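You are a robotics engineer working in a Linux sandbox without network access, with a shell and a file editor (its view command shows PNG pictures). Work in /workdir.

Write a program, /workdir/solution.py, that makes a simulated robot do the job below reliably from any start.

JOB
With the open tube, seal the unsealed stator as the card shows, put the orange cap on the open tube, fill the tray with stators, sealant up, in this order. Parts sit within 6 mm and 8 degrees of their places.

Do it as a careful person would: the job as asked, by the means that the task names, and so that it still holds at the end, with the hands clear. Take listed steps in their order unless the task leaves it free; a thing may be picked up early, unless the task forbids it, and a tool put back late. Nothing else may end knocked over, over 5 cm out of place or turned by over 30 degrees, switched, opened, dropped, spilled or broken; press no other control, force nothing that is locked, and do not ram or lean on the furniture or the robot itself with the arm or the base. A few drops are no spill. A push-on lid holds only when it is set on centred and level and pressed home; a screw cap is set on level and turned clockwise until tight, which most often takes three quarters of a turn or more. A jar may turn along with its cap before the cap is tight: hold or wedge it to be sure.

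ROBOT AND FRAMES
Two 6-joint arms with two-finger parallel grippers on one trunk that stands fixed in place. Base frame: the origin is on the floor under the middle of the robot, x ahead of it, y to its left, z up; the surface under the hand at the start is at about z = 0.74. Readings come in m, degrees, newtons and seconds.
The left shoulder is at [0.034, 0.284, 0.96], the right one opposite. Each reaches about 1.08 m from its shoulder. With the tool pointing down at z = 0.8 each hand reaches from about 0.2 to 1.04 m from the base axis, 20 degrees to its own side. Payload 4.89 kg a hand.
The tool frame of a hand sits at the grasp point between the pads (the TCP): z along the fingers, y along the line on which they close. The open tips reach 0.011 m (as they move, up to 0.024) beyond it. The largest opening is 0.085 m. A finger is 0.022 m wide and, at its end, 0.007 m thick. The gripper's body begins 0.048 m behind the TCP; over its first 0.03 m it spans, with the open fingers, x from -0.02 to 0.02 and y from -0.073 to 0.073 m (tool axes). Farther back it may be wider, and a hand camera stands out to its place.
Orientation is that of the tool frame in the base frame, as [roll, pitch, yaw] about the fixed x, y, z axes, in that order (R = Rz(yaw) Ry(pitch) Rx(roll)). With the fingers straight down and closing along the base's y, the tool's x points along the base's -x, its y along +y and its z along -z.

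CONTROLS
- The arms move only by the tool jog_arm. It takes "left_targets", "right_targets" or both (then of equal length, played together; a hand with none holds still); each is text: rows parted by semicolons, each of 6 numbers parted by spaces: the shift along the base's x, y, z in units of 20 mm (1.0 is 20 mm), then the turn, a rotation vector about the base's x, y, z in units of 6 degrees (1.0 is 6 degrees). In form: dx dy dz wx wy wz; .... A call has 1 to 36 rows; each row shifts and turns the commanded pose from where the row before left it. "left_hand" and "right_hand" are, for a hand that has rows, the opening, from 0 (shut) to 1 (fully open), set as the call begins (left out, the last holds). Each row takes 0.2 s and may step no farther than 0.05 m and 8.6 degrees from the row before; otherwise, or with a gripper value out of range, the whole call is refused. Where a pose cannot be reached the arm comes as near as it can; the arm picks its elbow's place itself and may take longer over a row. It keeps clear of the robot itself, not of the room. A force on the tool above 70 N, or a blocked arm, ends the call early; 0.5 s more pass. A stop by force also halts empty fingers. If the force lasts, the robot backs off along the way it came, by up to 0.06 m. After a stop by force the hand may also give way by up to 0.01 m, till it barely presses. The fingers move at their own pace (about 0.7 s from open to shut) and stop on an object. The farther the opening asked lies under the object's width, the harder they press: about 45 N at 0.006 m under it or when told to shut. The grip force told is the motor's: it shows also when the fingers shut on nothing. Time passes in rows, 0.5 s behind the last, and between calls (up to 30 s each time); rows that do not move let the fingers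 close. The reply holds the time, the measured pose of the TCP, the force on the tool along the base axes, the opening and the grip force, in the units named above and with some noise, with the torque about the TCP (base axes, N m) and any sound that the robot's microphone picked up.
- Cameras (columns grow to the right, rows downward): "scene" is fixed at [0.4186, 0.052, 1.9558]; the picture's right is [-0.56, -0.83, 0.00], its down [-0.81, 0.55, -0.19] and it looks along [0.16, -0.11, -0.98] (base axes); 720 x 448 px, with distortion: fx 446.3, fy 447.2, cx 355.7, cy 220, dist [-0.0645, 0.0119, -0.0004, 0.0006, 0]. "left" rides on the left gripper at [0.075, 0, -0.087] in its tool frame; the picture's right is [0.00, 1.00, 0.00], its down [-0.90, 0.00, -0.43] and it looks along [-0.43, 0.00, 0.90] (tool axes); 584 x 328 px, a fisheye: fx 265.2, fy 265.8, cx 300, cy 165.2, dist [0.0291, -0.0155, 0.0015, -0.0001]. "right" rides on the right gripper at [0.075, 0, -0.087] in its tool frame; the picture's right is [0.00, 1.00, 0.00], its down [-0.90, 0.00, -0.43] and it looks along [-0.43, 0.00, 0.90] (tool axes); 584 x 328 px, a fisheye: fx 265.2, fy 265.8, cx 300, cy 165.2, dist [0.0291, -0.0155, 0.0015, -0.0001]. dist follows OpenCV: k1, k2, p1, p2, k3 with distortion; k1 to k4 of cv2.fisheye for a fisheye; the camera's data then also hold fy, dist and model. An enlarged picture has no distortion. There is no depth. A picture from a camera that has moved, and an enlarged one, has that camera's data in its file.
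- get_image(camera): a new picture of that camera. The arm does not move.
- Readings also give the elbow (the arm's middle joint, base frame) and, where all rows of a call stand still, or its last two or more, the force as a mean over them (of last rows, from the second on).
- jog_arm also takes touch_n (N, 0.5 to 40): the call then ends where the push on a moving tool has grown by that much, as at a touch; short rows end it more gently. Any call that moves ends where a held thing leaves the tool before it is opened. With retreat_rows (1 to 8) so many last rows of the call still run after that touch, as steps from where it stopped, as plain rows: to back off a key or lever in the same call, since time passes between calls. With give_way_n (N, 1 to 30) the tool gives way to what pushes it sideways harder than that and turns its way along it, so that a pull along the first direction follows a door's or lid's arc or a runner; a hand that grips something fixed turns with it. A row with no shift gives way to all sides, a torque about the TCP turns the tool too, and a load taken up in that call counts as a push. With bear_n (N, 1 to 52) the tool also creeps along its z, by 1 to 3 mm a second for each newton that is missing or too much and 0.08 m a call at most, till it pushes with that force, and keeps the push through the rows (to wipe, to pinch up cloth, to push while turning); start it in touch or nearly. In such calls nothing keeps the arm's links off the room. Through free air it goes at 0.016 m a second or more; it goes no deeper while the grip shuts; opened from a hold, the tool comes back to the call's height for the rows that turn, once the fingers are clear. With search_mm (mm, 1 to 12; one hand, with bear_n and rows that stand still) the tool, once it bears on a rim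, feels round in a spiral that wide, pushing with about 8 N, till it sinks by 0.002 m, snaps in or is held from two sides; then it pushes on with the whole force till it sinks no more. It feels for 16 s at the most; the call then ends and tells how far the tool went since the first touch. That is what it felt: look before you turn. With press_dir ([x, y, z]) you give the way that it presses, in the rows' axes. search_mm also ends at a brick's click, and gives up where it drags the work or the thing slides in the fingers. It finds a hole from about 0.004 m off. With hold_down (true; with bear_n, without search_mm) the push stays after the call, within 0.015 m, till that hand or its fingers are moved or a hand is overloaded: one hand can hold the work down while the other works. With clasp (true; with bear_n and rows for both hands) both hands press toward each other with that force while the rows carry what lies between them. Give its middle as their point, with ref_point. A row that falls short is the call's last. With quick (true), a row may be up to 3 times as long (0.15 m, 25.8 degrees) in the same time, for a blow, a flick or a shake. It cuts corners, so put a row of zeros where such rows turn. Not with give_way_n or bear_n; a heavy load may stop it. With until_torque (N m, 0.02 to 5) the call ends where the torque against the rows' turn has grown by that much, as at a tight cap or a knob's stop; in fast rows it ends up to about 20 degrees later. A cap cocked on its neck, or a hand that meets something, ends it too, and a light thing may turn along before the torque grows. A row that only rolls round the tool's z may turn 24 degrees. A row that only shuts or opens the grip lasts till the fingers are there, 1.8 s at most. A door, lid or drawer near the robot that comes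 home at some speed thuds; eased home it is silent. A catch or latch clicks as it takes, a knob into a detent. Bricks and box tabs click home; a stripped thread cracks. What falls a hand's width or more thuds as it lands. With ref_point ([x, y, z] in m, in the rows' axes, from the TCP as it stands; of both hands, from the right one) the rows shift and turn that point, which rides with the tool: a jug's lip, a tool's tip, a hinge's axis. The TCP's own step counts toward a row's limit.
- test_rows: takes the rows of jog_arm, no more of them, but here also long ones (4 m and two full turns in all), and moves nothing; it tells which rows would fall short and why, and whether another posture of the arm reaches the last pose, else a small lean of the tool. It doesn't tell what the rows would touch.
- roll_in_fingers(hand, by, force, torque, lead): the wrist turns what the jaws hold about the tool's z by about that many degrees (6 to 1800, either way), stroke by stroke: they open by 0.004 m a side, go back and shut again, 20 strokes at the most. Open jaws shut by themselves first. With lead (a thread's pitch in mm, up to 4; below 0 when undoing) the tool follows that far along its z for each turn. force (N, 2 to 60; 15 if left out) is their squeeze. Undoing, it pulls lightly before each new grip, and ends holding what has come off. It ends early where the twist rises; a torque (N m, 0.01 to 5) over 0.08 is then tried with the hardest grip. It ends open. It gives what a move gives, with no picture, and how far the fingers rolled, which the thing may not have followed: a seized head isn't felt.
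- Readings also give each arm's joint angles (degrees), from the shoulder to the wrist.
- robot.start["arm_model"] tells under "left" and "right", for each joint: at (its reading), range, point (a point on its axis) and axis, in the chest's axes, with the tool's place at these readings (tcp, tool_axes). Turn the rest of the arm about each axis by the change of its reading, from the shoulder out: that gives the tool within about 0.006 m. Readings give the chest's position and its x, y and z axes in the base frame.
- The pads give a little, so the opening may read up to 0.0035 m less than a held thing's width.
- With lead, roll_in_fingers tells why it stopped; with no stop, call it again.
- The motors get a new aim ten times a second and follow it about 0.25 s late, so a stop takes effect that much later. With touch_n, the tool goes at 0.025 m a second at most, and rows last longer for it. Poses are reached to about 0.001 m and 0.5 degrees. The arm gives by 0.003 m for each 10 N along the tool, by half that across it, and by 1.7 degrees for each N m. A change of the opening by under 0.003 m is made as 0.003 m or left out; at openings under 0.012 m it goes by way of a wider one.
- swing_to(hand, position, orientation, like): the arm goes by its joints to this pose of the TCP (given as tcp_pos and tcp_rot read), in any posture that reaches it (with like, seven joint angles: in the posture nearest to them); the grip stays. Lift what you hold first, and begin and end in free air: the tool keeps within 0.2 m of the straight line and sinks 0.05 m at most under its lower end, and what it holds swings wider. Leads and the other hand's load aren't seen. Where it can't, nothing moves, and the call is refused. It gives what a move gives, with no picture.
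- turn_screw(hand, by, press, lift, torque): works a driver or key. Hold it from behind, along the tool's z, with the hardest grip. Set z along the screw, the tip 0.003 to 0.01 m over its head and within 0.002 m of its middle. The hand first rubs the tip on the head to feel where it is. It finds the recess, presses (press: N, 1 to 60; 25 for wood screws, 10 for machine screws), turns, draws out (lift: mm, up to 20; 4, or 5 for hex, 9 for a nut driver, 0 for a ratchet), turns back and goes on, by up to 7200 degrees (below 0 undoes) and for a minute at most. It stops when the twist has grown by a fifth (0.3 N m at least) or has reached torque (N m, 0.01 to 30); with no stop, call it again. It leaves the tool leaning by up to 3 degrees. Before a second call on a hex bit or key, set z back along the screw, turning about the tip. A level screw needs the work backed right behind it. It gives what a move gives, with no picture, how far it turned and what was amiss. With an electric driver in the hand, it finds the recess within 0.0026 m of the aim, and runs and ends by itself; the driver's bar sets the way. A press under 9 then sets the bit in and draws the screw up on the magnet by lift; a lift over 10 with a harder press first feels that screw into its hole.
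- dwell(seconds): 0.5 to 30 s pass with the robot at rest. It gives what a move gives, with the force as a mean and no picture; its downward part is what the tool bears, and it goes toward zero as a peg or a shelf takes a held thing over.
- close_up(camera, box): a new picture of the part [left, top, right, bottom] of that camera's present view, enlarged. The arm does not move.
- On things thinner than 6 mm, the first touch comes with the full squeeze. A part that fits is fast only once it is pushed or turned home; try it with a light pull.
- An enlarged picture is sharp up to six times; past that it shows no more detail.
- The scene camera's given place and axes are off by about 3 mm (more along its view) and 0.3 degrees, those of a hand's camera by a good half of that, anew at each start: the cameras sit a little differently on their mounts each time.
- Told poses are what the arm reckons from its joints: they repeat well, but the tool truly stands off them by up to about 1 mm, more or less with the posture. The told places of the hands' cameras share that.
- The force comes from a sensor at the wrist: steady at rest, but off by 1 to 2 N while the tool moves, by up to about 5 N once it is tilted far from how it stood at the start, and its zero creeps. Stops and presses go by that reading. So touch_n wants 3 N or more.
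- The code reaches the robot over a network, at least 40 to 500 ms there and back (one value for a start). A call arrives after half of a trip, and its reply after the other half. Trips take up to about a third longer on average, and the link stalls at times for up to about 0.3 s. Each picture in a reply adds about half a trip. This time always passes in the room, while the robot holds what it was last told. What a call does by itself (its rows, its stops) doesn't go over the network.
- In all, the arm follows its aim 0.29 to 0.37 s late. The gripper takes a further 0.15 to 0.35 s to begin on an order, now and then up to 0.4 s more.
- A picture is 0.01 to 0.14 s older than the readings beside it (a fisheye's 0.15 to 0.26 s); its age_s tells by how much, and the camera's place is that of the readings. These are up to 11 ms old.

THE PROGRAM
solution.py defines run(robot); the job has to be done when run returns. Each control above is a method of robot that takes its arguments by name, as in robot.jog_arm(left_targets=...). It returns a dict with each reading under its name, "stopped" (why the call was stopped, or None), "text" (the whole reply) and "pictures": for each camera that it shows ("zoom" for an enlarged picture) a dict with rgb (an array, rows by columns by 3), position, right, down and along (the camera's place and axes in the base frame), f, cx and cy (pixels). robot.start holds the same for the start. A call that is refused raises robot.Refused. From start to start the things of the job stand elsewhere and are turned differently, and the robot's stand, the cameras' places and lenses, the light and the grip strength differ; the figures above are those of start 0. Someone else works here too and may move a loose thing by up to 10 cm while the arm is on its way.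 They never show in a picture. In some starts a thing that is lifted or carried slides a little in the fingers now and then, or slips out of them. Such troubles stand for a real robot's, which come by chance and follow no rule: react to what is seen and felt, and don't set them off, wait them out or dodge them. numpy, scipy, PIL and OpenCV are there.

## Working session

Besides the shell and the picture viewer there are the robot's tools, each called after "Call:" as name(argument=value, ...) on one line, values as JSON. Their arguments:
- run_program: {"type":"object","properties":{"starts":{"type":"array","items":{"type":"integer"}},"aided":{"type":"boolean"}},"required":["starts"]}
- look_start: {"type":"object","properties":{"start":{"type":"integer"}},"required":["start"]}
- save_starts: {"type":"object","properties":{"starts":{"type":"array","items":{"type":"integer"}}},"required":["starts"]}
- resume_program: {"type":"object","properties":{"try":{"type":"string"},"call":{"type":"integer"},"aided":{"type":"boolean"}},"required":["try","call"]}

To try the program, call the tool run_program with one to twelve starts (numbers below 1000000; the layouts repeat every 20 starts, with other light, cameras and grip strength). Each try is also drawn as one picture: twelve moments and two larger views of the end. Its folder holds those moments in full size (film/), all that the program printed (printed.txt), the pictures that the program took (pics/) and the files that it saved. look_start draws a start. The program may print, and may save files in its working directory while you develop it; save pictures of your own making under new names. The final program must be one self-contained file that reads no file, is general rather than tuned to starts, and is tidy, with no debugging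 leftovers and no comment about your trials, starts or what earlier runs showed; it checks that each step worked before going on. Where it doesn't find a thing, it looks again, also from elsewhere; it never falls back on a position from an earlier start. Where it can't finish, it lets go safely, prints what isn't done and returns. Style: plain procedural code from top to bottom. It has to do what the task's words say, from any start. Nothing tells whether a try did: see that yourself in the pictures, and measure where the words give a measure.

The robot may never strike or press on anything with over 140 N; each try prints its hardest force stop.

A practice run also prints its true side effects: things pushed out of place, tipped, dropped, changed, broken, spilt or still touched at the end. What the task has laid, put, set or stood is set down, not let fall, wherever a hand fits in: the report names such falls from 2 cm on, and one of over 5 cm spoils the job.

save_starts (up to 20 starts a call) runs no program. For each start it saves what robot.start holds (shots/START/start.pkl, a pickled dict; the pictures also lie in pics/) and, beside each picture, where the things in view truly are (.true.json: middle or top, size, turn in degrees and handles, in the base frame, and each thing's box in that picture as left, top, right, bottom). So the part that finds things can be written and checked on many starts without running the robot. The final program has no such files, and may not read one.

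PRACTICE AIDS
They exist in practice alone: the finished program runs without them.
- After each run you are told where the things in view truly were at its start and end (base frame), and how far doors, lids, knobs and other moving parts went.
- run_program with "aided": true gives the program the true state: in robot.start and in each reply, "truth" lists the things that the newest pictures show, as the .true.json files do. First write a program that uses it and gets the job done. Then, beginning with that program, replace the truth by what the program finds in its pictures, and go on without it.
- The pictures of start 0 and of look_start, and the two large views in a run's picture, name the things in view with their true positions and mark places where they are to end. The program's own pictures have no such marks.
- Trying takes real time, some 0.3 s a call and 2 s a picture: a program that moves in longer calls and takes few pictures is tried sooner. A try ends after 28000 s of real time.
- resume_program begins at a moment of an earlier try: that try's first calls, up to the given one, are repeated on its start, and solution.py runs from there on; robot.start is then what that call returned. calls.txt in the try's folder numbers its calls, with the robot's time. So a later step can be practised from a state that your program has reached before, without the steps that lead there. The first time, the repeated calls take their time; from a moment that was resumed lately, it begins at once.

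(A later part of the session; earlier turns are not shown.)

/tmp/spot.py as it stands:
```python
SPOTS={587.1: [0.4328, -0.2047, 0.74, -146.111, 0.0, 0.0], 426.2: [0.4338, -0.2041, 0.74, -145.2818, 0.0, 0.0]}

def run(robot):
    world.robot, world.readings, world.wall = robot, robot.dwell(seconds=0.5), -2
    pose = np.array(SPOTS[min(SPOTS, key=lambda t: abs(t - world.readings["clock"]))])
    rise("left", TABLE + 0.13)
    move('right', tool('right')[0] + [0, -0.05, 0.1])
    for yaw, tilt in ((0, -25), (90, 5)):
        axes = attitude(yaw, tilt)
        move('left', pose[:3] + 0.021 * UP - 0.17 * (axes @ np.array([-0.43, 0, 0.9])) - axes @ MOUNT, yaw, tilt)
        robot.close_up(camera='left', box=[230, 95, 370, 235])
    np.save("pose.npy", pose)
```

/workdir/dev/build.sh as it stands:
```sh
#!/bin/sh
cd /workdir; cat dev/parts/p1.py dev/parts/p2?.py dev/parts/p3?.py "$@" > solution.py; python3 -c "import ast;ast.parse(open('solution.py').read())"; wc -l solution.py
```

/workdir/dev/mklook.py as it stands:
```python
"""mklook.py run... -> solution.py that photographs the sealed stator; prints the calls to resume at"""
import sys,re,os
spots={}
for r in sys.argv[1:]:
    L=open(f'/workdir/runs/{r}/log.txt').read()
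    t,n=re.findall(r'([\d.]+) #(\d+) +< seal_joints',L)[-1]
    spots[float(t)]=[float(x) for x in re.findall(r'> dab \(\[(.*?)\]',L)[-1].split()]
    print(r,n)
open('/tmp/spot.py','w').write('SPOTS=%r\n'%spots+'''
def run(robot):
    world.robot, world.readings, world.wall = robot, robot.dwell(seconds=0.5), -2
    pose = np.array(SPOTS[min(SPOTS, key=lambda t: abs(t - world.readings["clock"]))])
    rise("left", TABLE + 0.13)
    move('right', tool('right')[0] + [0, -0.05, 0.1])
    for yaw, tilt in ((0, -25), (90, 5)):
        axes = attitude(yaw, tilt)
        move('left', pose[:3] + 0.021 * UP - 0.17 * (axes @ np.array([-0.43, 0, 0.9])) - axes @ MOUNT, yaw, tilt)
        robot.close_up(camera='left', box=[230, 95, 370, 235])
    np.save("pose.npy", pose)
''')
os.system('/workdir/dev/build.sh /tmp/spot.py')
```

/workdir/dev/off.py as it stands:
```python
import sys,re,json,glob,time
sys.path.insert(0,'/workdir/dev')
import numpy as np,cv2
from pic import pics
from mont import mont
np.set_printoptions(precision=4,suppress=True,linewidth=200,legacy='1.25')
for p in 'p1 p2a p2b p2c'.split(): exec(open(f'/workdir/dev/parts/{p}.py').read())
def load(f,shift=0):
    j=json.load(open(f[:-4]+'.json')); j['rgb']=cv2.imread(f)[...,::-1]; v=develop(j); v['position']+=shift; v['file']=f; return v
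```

View /tmp/m.png

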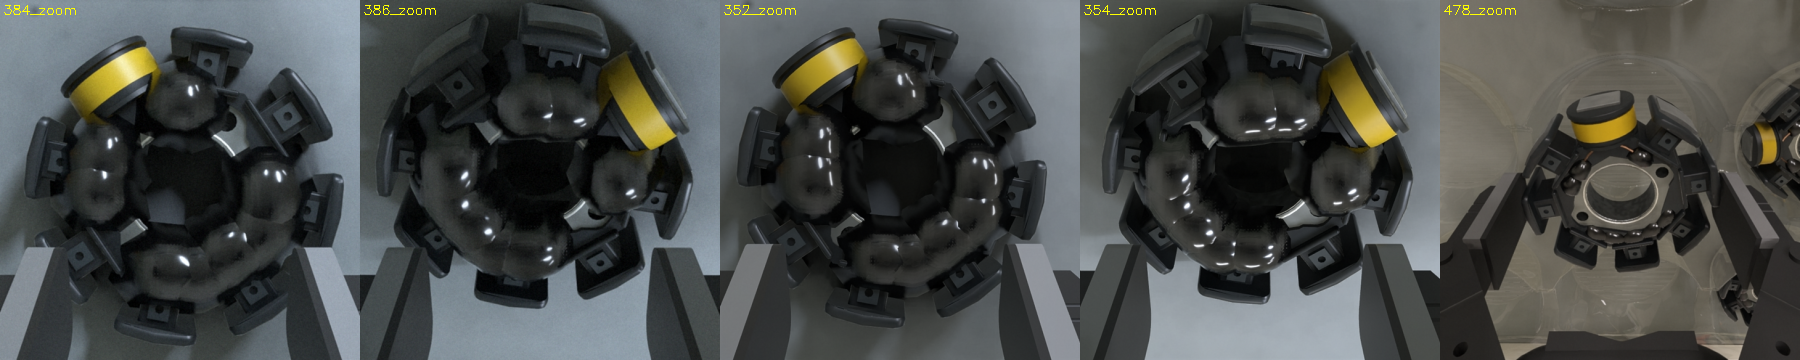

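```bash
cd /workdir && ls runs/*/pose.npy; grep -l "SPOT" runs/*/solution.py; F=$(for d in $(grep -l "SPOT" runs/*/solution.py | xargs -n1 dirname); do ls $d/pics/*zoom.png | head -1; done); echo $F; python3 - $F <<'E'
import sys,cv2,numpy as np
T=[]
for f in sys.argv[1:]:
    t=cv2.convertScaleAbs(cv2.resize(cv2.imread(f),(300,300)),alpha=1.4); cv2.putText(t,f.split('/')[1],(2,14),0,0.5,(0,0,255),1); T.append(t)
while len(T)%6: T.append(T[0]*0)
cv2.imwrite('/tmp/m.png',np.vstack([np.hstack(T[i:i+6]) for i in range(0,len(T),6)]))
E
cat dev/beads.py | head -30
```

```text
runs/056_start116/pose.npy
runs/057_start119/pose.npy
runs/058_start121/pose.npy
runs/059_start116/pose.npy
runs/060_start119/pose.npy
runs/061_start121/pose.npy
runs/064_start123/pose.npy
runs/065_start123/pose.npy
runs/066_start116/pose.npy
runs/067_start116/pose.npy
runs/068_start119/pose.npy
runs/069_start119/pose.npy
runs/074_start140/pose.npy
runs/075_start140/pose.npy
runs/078_start132/pose.npy
runs/079_start132/pose.npy
runs/089_start172/pose.npy
runs/090_start132/pose.npy
runs/009_start1/solution.py
runs/010_start1/solution.py
runs/011_start1/solution.py
runs/012_start1/solution.py
runs/013_start1/solution.py
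runs/014_start1/solution.py
runs/015_start1/solution.py
runs/016_start1/solution.py
runs/017_start1/solution.py
runs/018_start1/solution.py
runs/019_start1/solution.py
runs/020_start1/solution.py
runs/021_start1/solution.py
runs/022_start0/solution.py
runs/022_start2/solution.py
runs/022_start3/solution.py
runs/023_start1/solution.py
runs/024_start1/solution.py
runs/025_start1/solution.py
runs/026_start0/solution.py
runs/051_start123/solution.py
runs/055_start123/solution.py
runs/056_start116/solution.py
runs/057_start119/solution.py
runs/058_start121/solution.py
runs/059_start116/solution.py
runs/060_start119/solution.py
runs/061_start121/solution.py
runs/064_start123/solution.py
runs/065_start123/solution.py
runs/066_start116/solution.py
runs/067_start116/solution.py
runs/068_start119/solution.py
runs/069_start119/solution.py
runs/074_start140/solution.py
runs/075_start140/solution.py
runs/078_start132/solution.py
runs/079_start132/solution.py
runs/089_start172/solution.py
runs/090_start132/solution.py
runs/009_start1/pics/027_zoom.png runs/010_start1/pics/025_zoom.png runs/011_start1/pics/025_zoom.png runs/012_start1/pics/030_zoom.png runs/013_start1/pics/028_zoom.png runs/014_start1/pics/028_zoom.png runs/015_start1/pics/037_zoom.png runs/016_start1/pics/028_zoom.png runs/017_start1/pics/028_zoom.png runs/018_start1/pics/028_zoom.png runs/019_start1/pics/030_zoom.png runs/020_start1/pics/047_zoom.png runs/021_start1/pics/048_zoom.png runs/022_start0/pics/010_zoom.png runs/022_start2/pics/010_zoom.png runs/022_start3/pics/010_zoom.png runs/023_start1/pics/008_zoom.png runs/024_start1/pics/037_zoom.png runs/025_start1/pics/035_zoom.png runs/026_start0/pics/011_zoom.png runs/051_start123/pics/364_zoom.png runs/055_start123/pics/365_zoom.png runs/056_start116/pics/366_zoom.png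 runs/057_start119/pics/462_zoom.png runs/058_start121/pics/333_zoom.png runs/059_start116/pics/367_zoom.png runs/060_start119/pics/463_zoom.png runs/061_start121/pics/334_zoom.png runs/064_start123/pics/339_zoom.png runs/065_start123/pics/339_zoom.png runs/066_start116/pics/302_zoom.png runs/067_start116/pics/302_zoom.png runs/068_start119/pics/398_zoom.png runs/069_start119/pics/399_zoom.png runs/074_start140/pics/367_zoom.png runs/075_start140/pics/367_zoom.png runs/078_start132/pics/440_zoom.png runs/079_start132/pics/441_zoom.png runs/089_start172/pics/384_zoom.png runs/090_start132/pics/352_zoom.png
"""beads.py run... -> top views of the true-size beads, tail of the tube pointing up, 2.5 mm circles on the joints"""
exec(open('/workdir/dev/off.py').read())
import os
def rect(v,pose,z,size=620,reach=0.031):
    s=np.linspace(reach,-reach,size); a,b=np.meshgrid(s,s,indexing='ij')
    f,l=heading(DABBING[0]),heading(DABBING[0]+90)
    px=project(v,pose[:3]+z*UP+a[...,None]*f+b[...,None]*l).astype(np.float32)
    im=cv2.remap(np.ascontiguousarray(v['rgb'][...,::-1]),px,None,cv2.INTER_CUBIC); im=(255*(im/255)**0.55).astype(np.uint8)
    for j in placed(pose,polar(*np.transpose(JOINTS)))-pose[:3]:
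        c=np.array([reach-j@l,reach-j@f])/(2*reach)*(size-1)
        cv2.circle(im,tuple((c*16).astype(int)),int(16*0.0025/(2*reach)*size),(0,255,0),1,cv2.LINE_AA,4); cv2.circle(im,tuple(c.round().astype(int)),1,(0,0,255),-1)
    return im
if __name__=='__main__':
    ims=[]
    for r in sys.argv[1:]:
        F=sorted(glob.glob(f'/workdir/runs/{r}/pics/*zoom.png')); v=load(F[0])
        guess=v['position']+v['axes'][:,2]*(v['position'][2]-0.761)/-v['axes'][2,2]
        pose,sc=fit_stator(v,at_height(guess,TABLE),0.015); pose,sc=free_fit(v,pose)
        im=rect(v,pose,0.0225); cv2.putText(im,'%s %.2f'%(r,sc),(3,14),0,0.5,(0,255,255),1); ims.append(im)
    mont(ims,'/tmp/m.png',min(len(ims),int(os.environ.get('C',2))),int(os.environ.get('S',620)))
```

View /tmp/m.png

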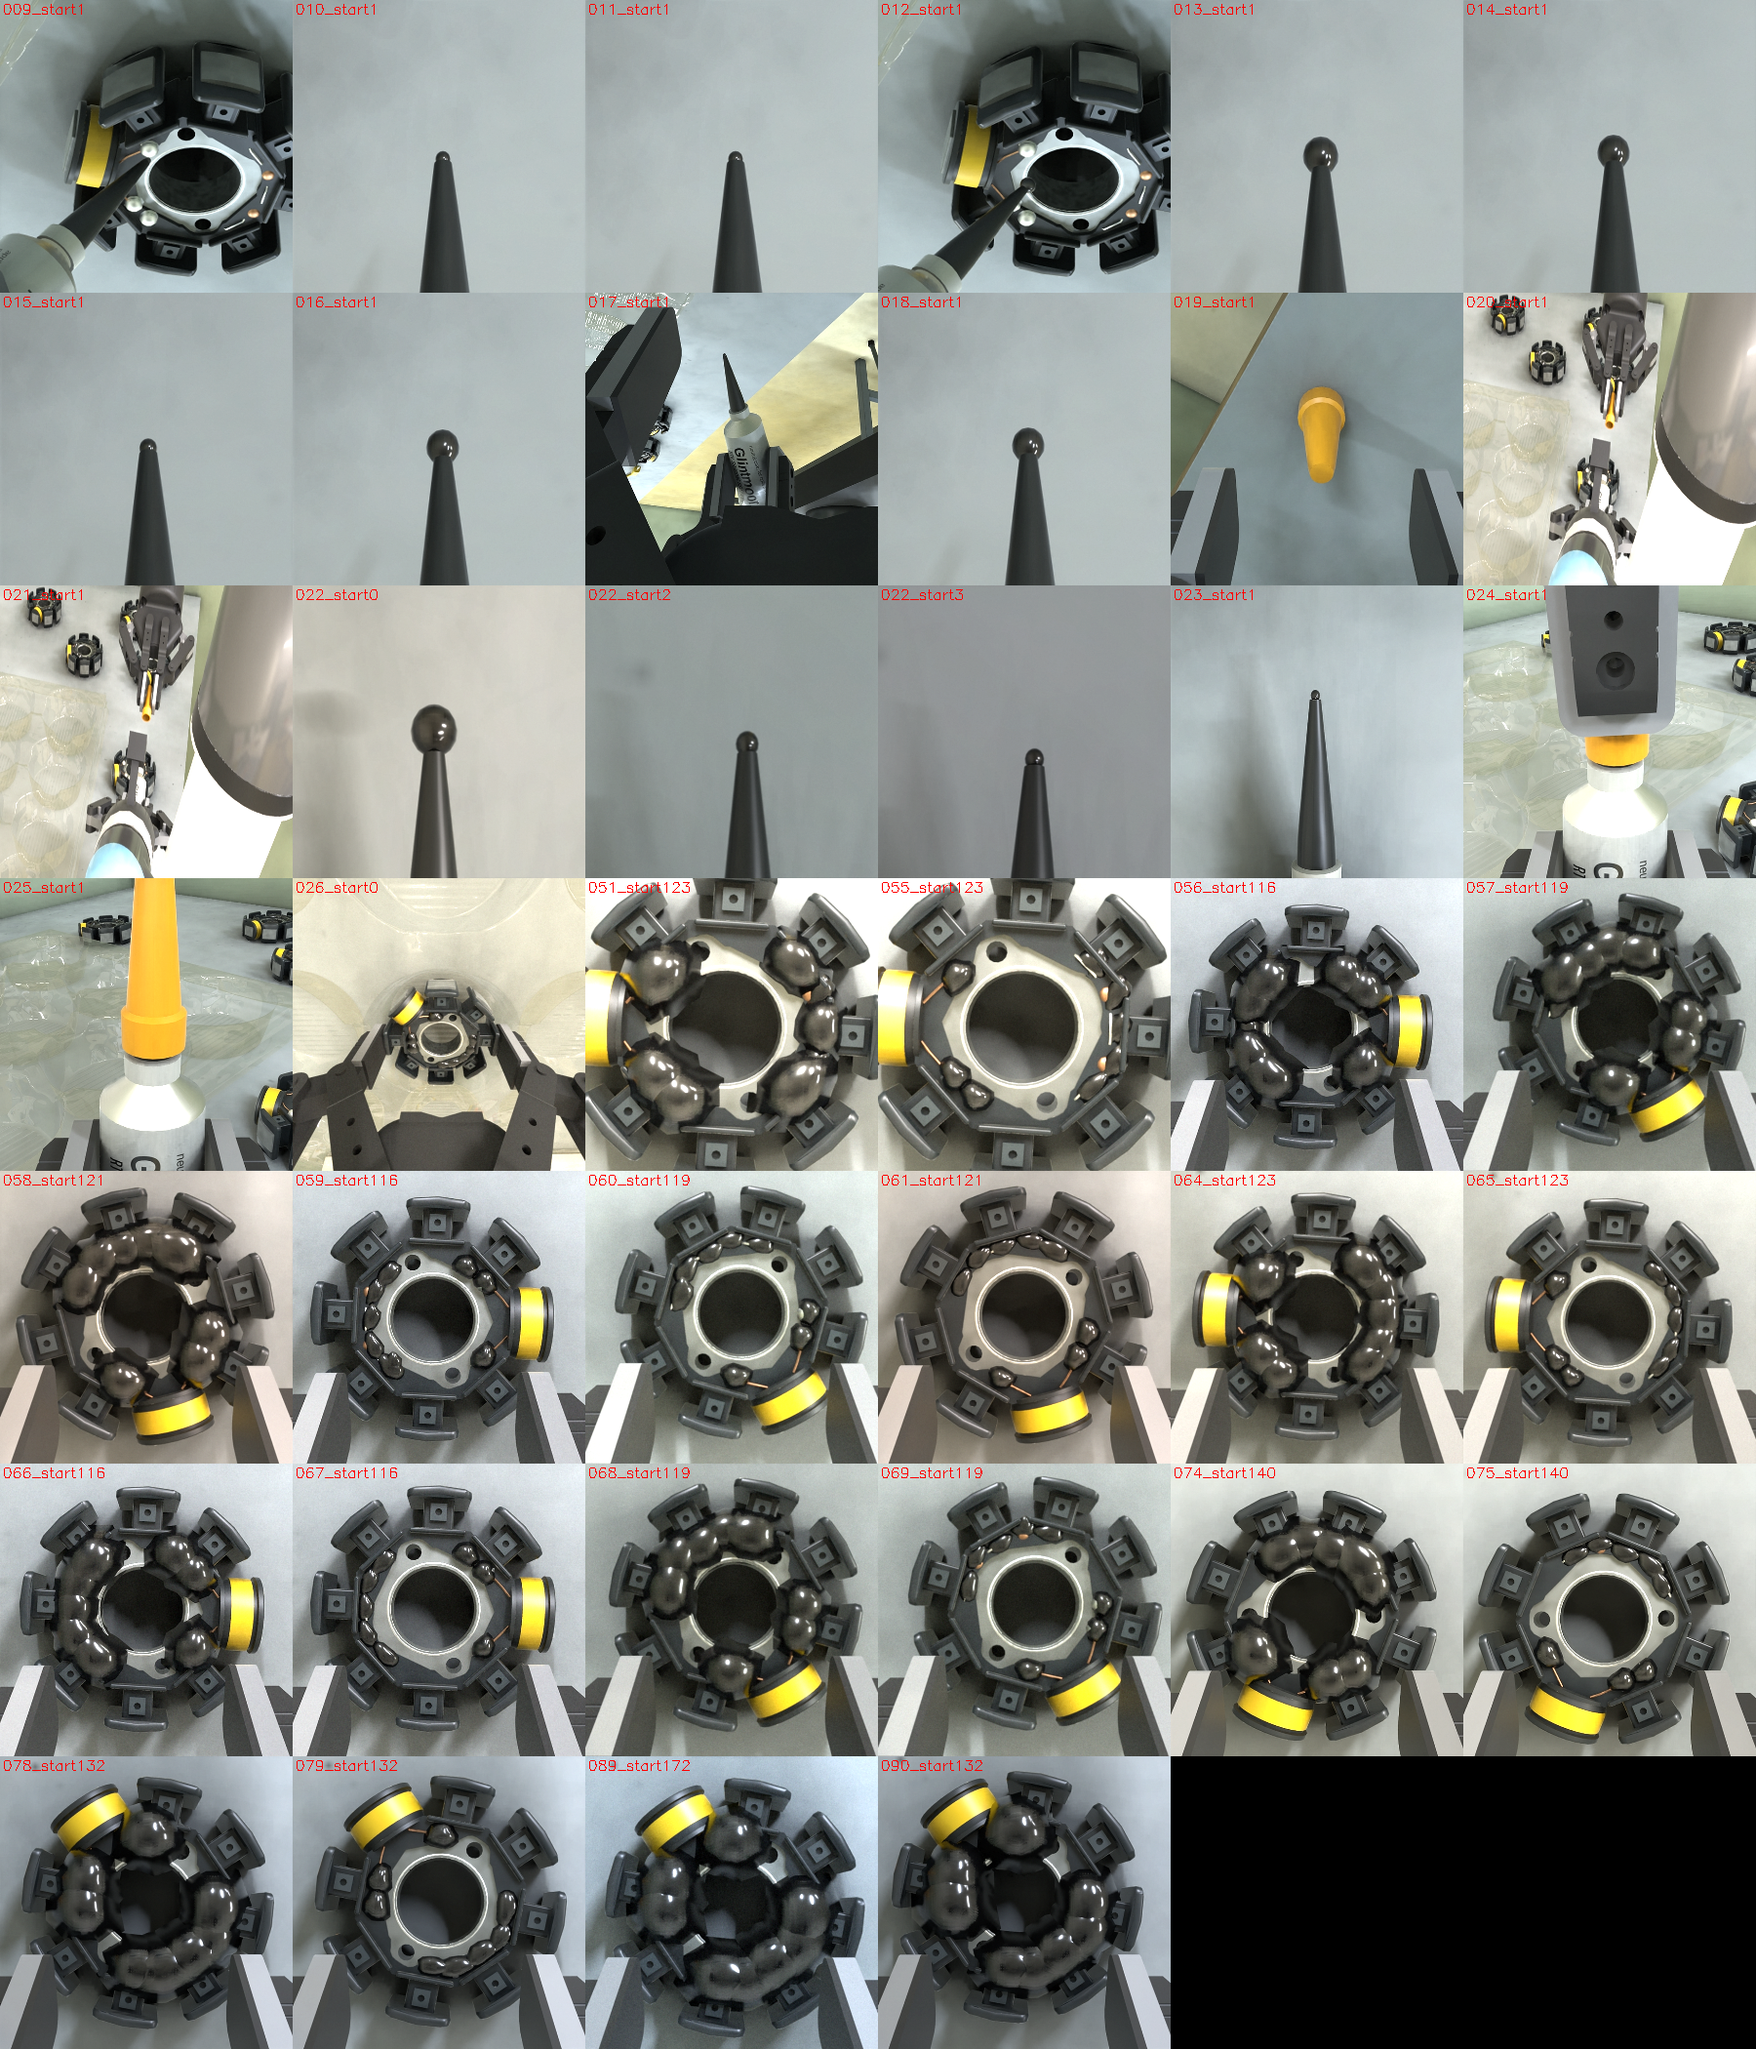

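```bash
cd /workdir && python3 dev/mklook.py 087_start172 087_start132
```

```text
1276 solution.py
087_start172 334
087_start132 308
```

Call:
resume_program(try="087_start172", call=334)

```text
start 172: the program ran to its end; ended at 603 s after 7 calls; force stops 0; side effects: none; picture: runs/091_start172/film.png
truly, at the start (base frame, m): open tube middle [0.426, 0.008, 0.75], turned -89.0 degrees; unsealed stator middle [0.433, -0.204, 0.753], turned -146.0 degrees; taped stator middle [0.463, 0.21, 0.753], turned -66.0 degrees; taped stator middle [0.594, 0.183, 0.753], turned -100.0 degrees; taped stator middle [0.827, 0.177, 0.753], turned 31.0 degrees; taped stator middle [0.457, 0.391, 0.753], turned -16.0 degrees; taped stator middle [0.6, 0.323, 0.753], turned -106.0 degrees; taped stator middle [0.885, 0.313, 0.753], turned -88.0 degrees; taped stator middle [0.471, -0.491, 0.753], turned 171.0 degrees; taped stator middle [0.588, -0.482, 0.753], turned 18.0 degrees; taped stator middle [0.727, -0.421, 0.753], turned -7.0 degrees; taped stator middle [0.453, -0.638, 0.753], turned -162.0 degrees; taped stator middle [0.692, -0.609, 0.753], turned 163.0 degrees; orange cap middle [0.409, -0.299, 0.76], turned -93.0 degrees; batch stator tray middle [0.71, -0.13, 0.758], turned 0.0 degrees
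truly, at the end (base frame, m): open tube middle [0.427, 0.007, 0.75], turned -88.0 degrees; unsealed stator middle [0.433, -0.204, 0.753], turned -146.0 degrees; taped stator middle [0.463, 0.21, 0.753], turned -66.0 degrees; taped stator middle [0.594, 0.183, 0.753], turned -100.0 degrees; taped stator middle [0.827, 0.177, 0.753], turned 31.0 degrees; taped stator middle [0.457, 0.391, 0.753], turned -16.0 degrees; taped stator middle [0.6, 0.323, 0.753], turned -106.0 degrees; taped stator middle [0.885, 0.313, 0.753], turned -88.0 degrees; taped stator middle [0.471, -0.491, 0.753], turned 171.0 degrees; taped stator middle [0.588, -0.482, 0.753], turned 18.0 degrees; taped stator middle [0.727, -0.421, 0.753], turned -7.0 degrees; taped stator middle [0.453, -0.638, 0.753], turned -162.0 degrees; taped stator middle [0.692, -0.609, 0.753], turned 163.0 degrees; orange cap middle [0.409, -0.299, 0.76], turned -93.0 degrees; batch stator tray middle [0.71, -0.13, 0.758], turned 0.0 degrees
```

Call:
resume_program(try="087_start132", call=308)

```text
start 132: the program ran to its end; ended at 439 s after 7 calls; force stops 0; side effects: none; picture: runs/092_start132/film.png
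truly, at the start (base frame, m): open tube middle [0.426, 0.008, 0.75], turned -89.0 degrees; unsealed stator middle [0.433, -0.204, 0.753], turned -146.0 degrees; taped stator middle [0.462, 0.21, 0.753], turned -66.0 degrees; taped stator middle [0.594, 0.183, 0.753], turned -100.0 degrees; taped stator middle [0.827, 0.177, 0.753], turned 31.0 degrees; taped stator middle [0.457, 0.391, 0.753], turned -16.0 degrees; taped stator middle [0.6, 0.323, 0.753], turned -106.0 degrees; taped stator middle [0.885, 0.314, 0.753], turned -88.0 degrees; taped stator middle [0.471, -0.491, 0.753], turned 171.0 degrees; taped stator middle [0.588, -0.482, 0.753], turned 18.0 degrees; taped stator middle [0.727, -0.421, 0.753], turned -7.0 degrees; taped stator middle [0.453, -0.638, 0.753], turned -162.0 degrees; taped stator middle [0.692, -0.609, 0.753], turned 164.0 degrees; orange cap middle [0.409, -0.299, 0.76], turned -93.0 degrees; batch stator tray middle [0.71, -0.13, 0.758], turned 0.0 degrees
truly, at the end (base frame, m): open tube middle [0.424, 0.006, 0.75], turned -88.0 degrees; unsealed stator middle [0.433, -0.205, 0.753], turned -146.0 degrees; taped stator middle [0.462, 0.21, 0.753], turned -66.0 degrees; taped stator middle [0.594, 0.183, 0.753], turned -100.0 degrees; taped stator middle [0.827, 0.177, 0.753], turned 31.0 degrees; taped stator middle [0.457, 0.391, 0.753], turned -16.0 degrees; taped stator middle [0.6, 0.323, 0.753], turned -106.0 degrees; taped stator middle [0.885, 0.314, 0.753], turned -88.0 degrees; taped stator middle [0.471, -0.491, 0.753], turned 171.0 degrees; taped stator middle [0.588, -0.482, 0.753], turned 18.0 degrees; taped stator middle [0.727, -0.421, 0.753], turned -7.0 degrees; taped stator middle [0.453, -0.638, 0.753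], turned -162.0 degrees; taped stator middle [0.692, -0.609, 0.753], turned 164.0 degrees; orange cap middle [0.409, -0.299, 0.76], turned -93.0 degrees; batch stator tray middle [0.71, -0.13, 0.758], turned 0.0 degrees
```

```bash
cd /workdir && sh dev/build.sh && cmp solution.py dev/final_088.py && echo restored; S=500 python3 dev/beads.py 091_start172 092_start132
```

```text
1264 solution.py
restored
```

View /tmp/m.png

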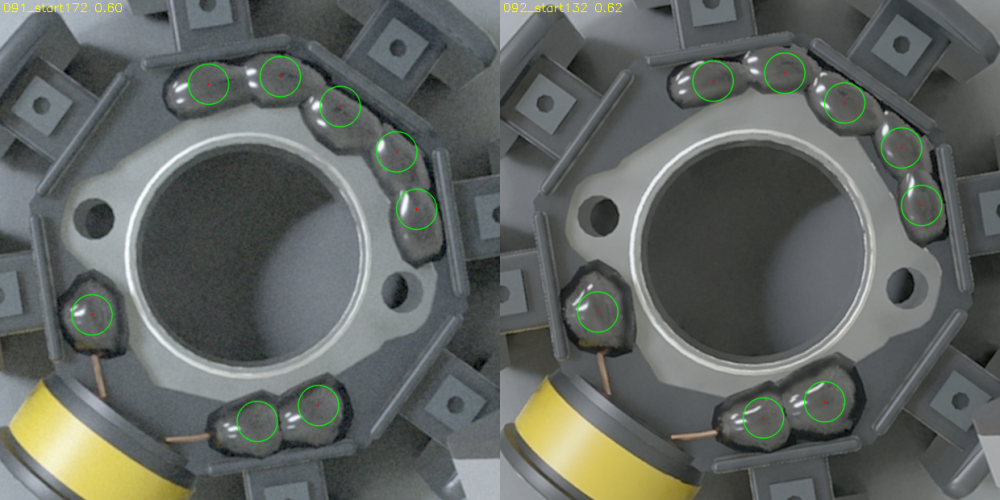

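```bash
cd /workdir && md5sum solution.py dev/final_088.py && wc -l solution.py && grep -n "open(\|truth\|import " solution.py | head -20
```

```text
89d539550ad918297ce59fdabf411dde  solution.py
89d539550ad918297ce59fdabf411dde  dev/final_088.py
1264 solution.py
2:from types import SimpleNamespace
4:import cv2
5:import numpy as np
6:from scipy.spatial.transform import Rotation
```

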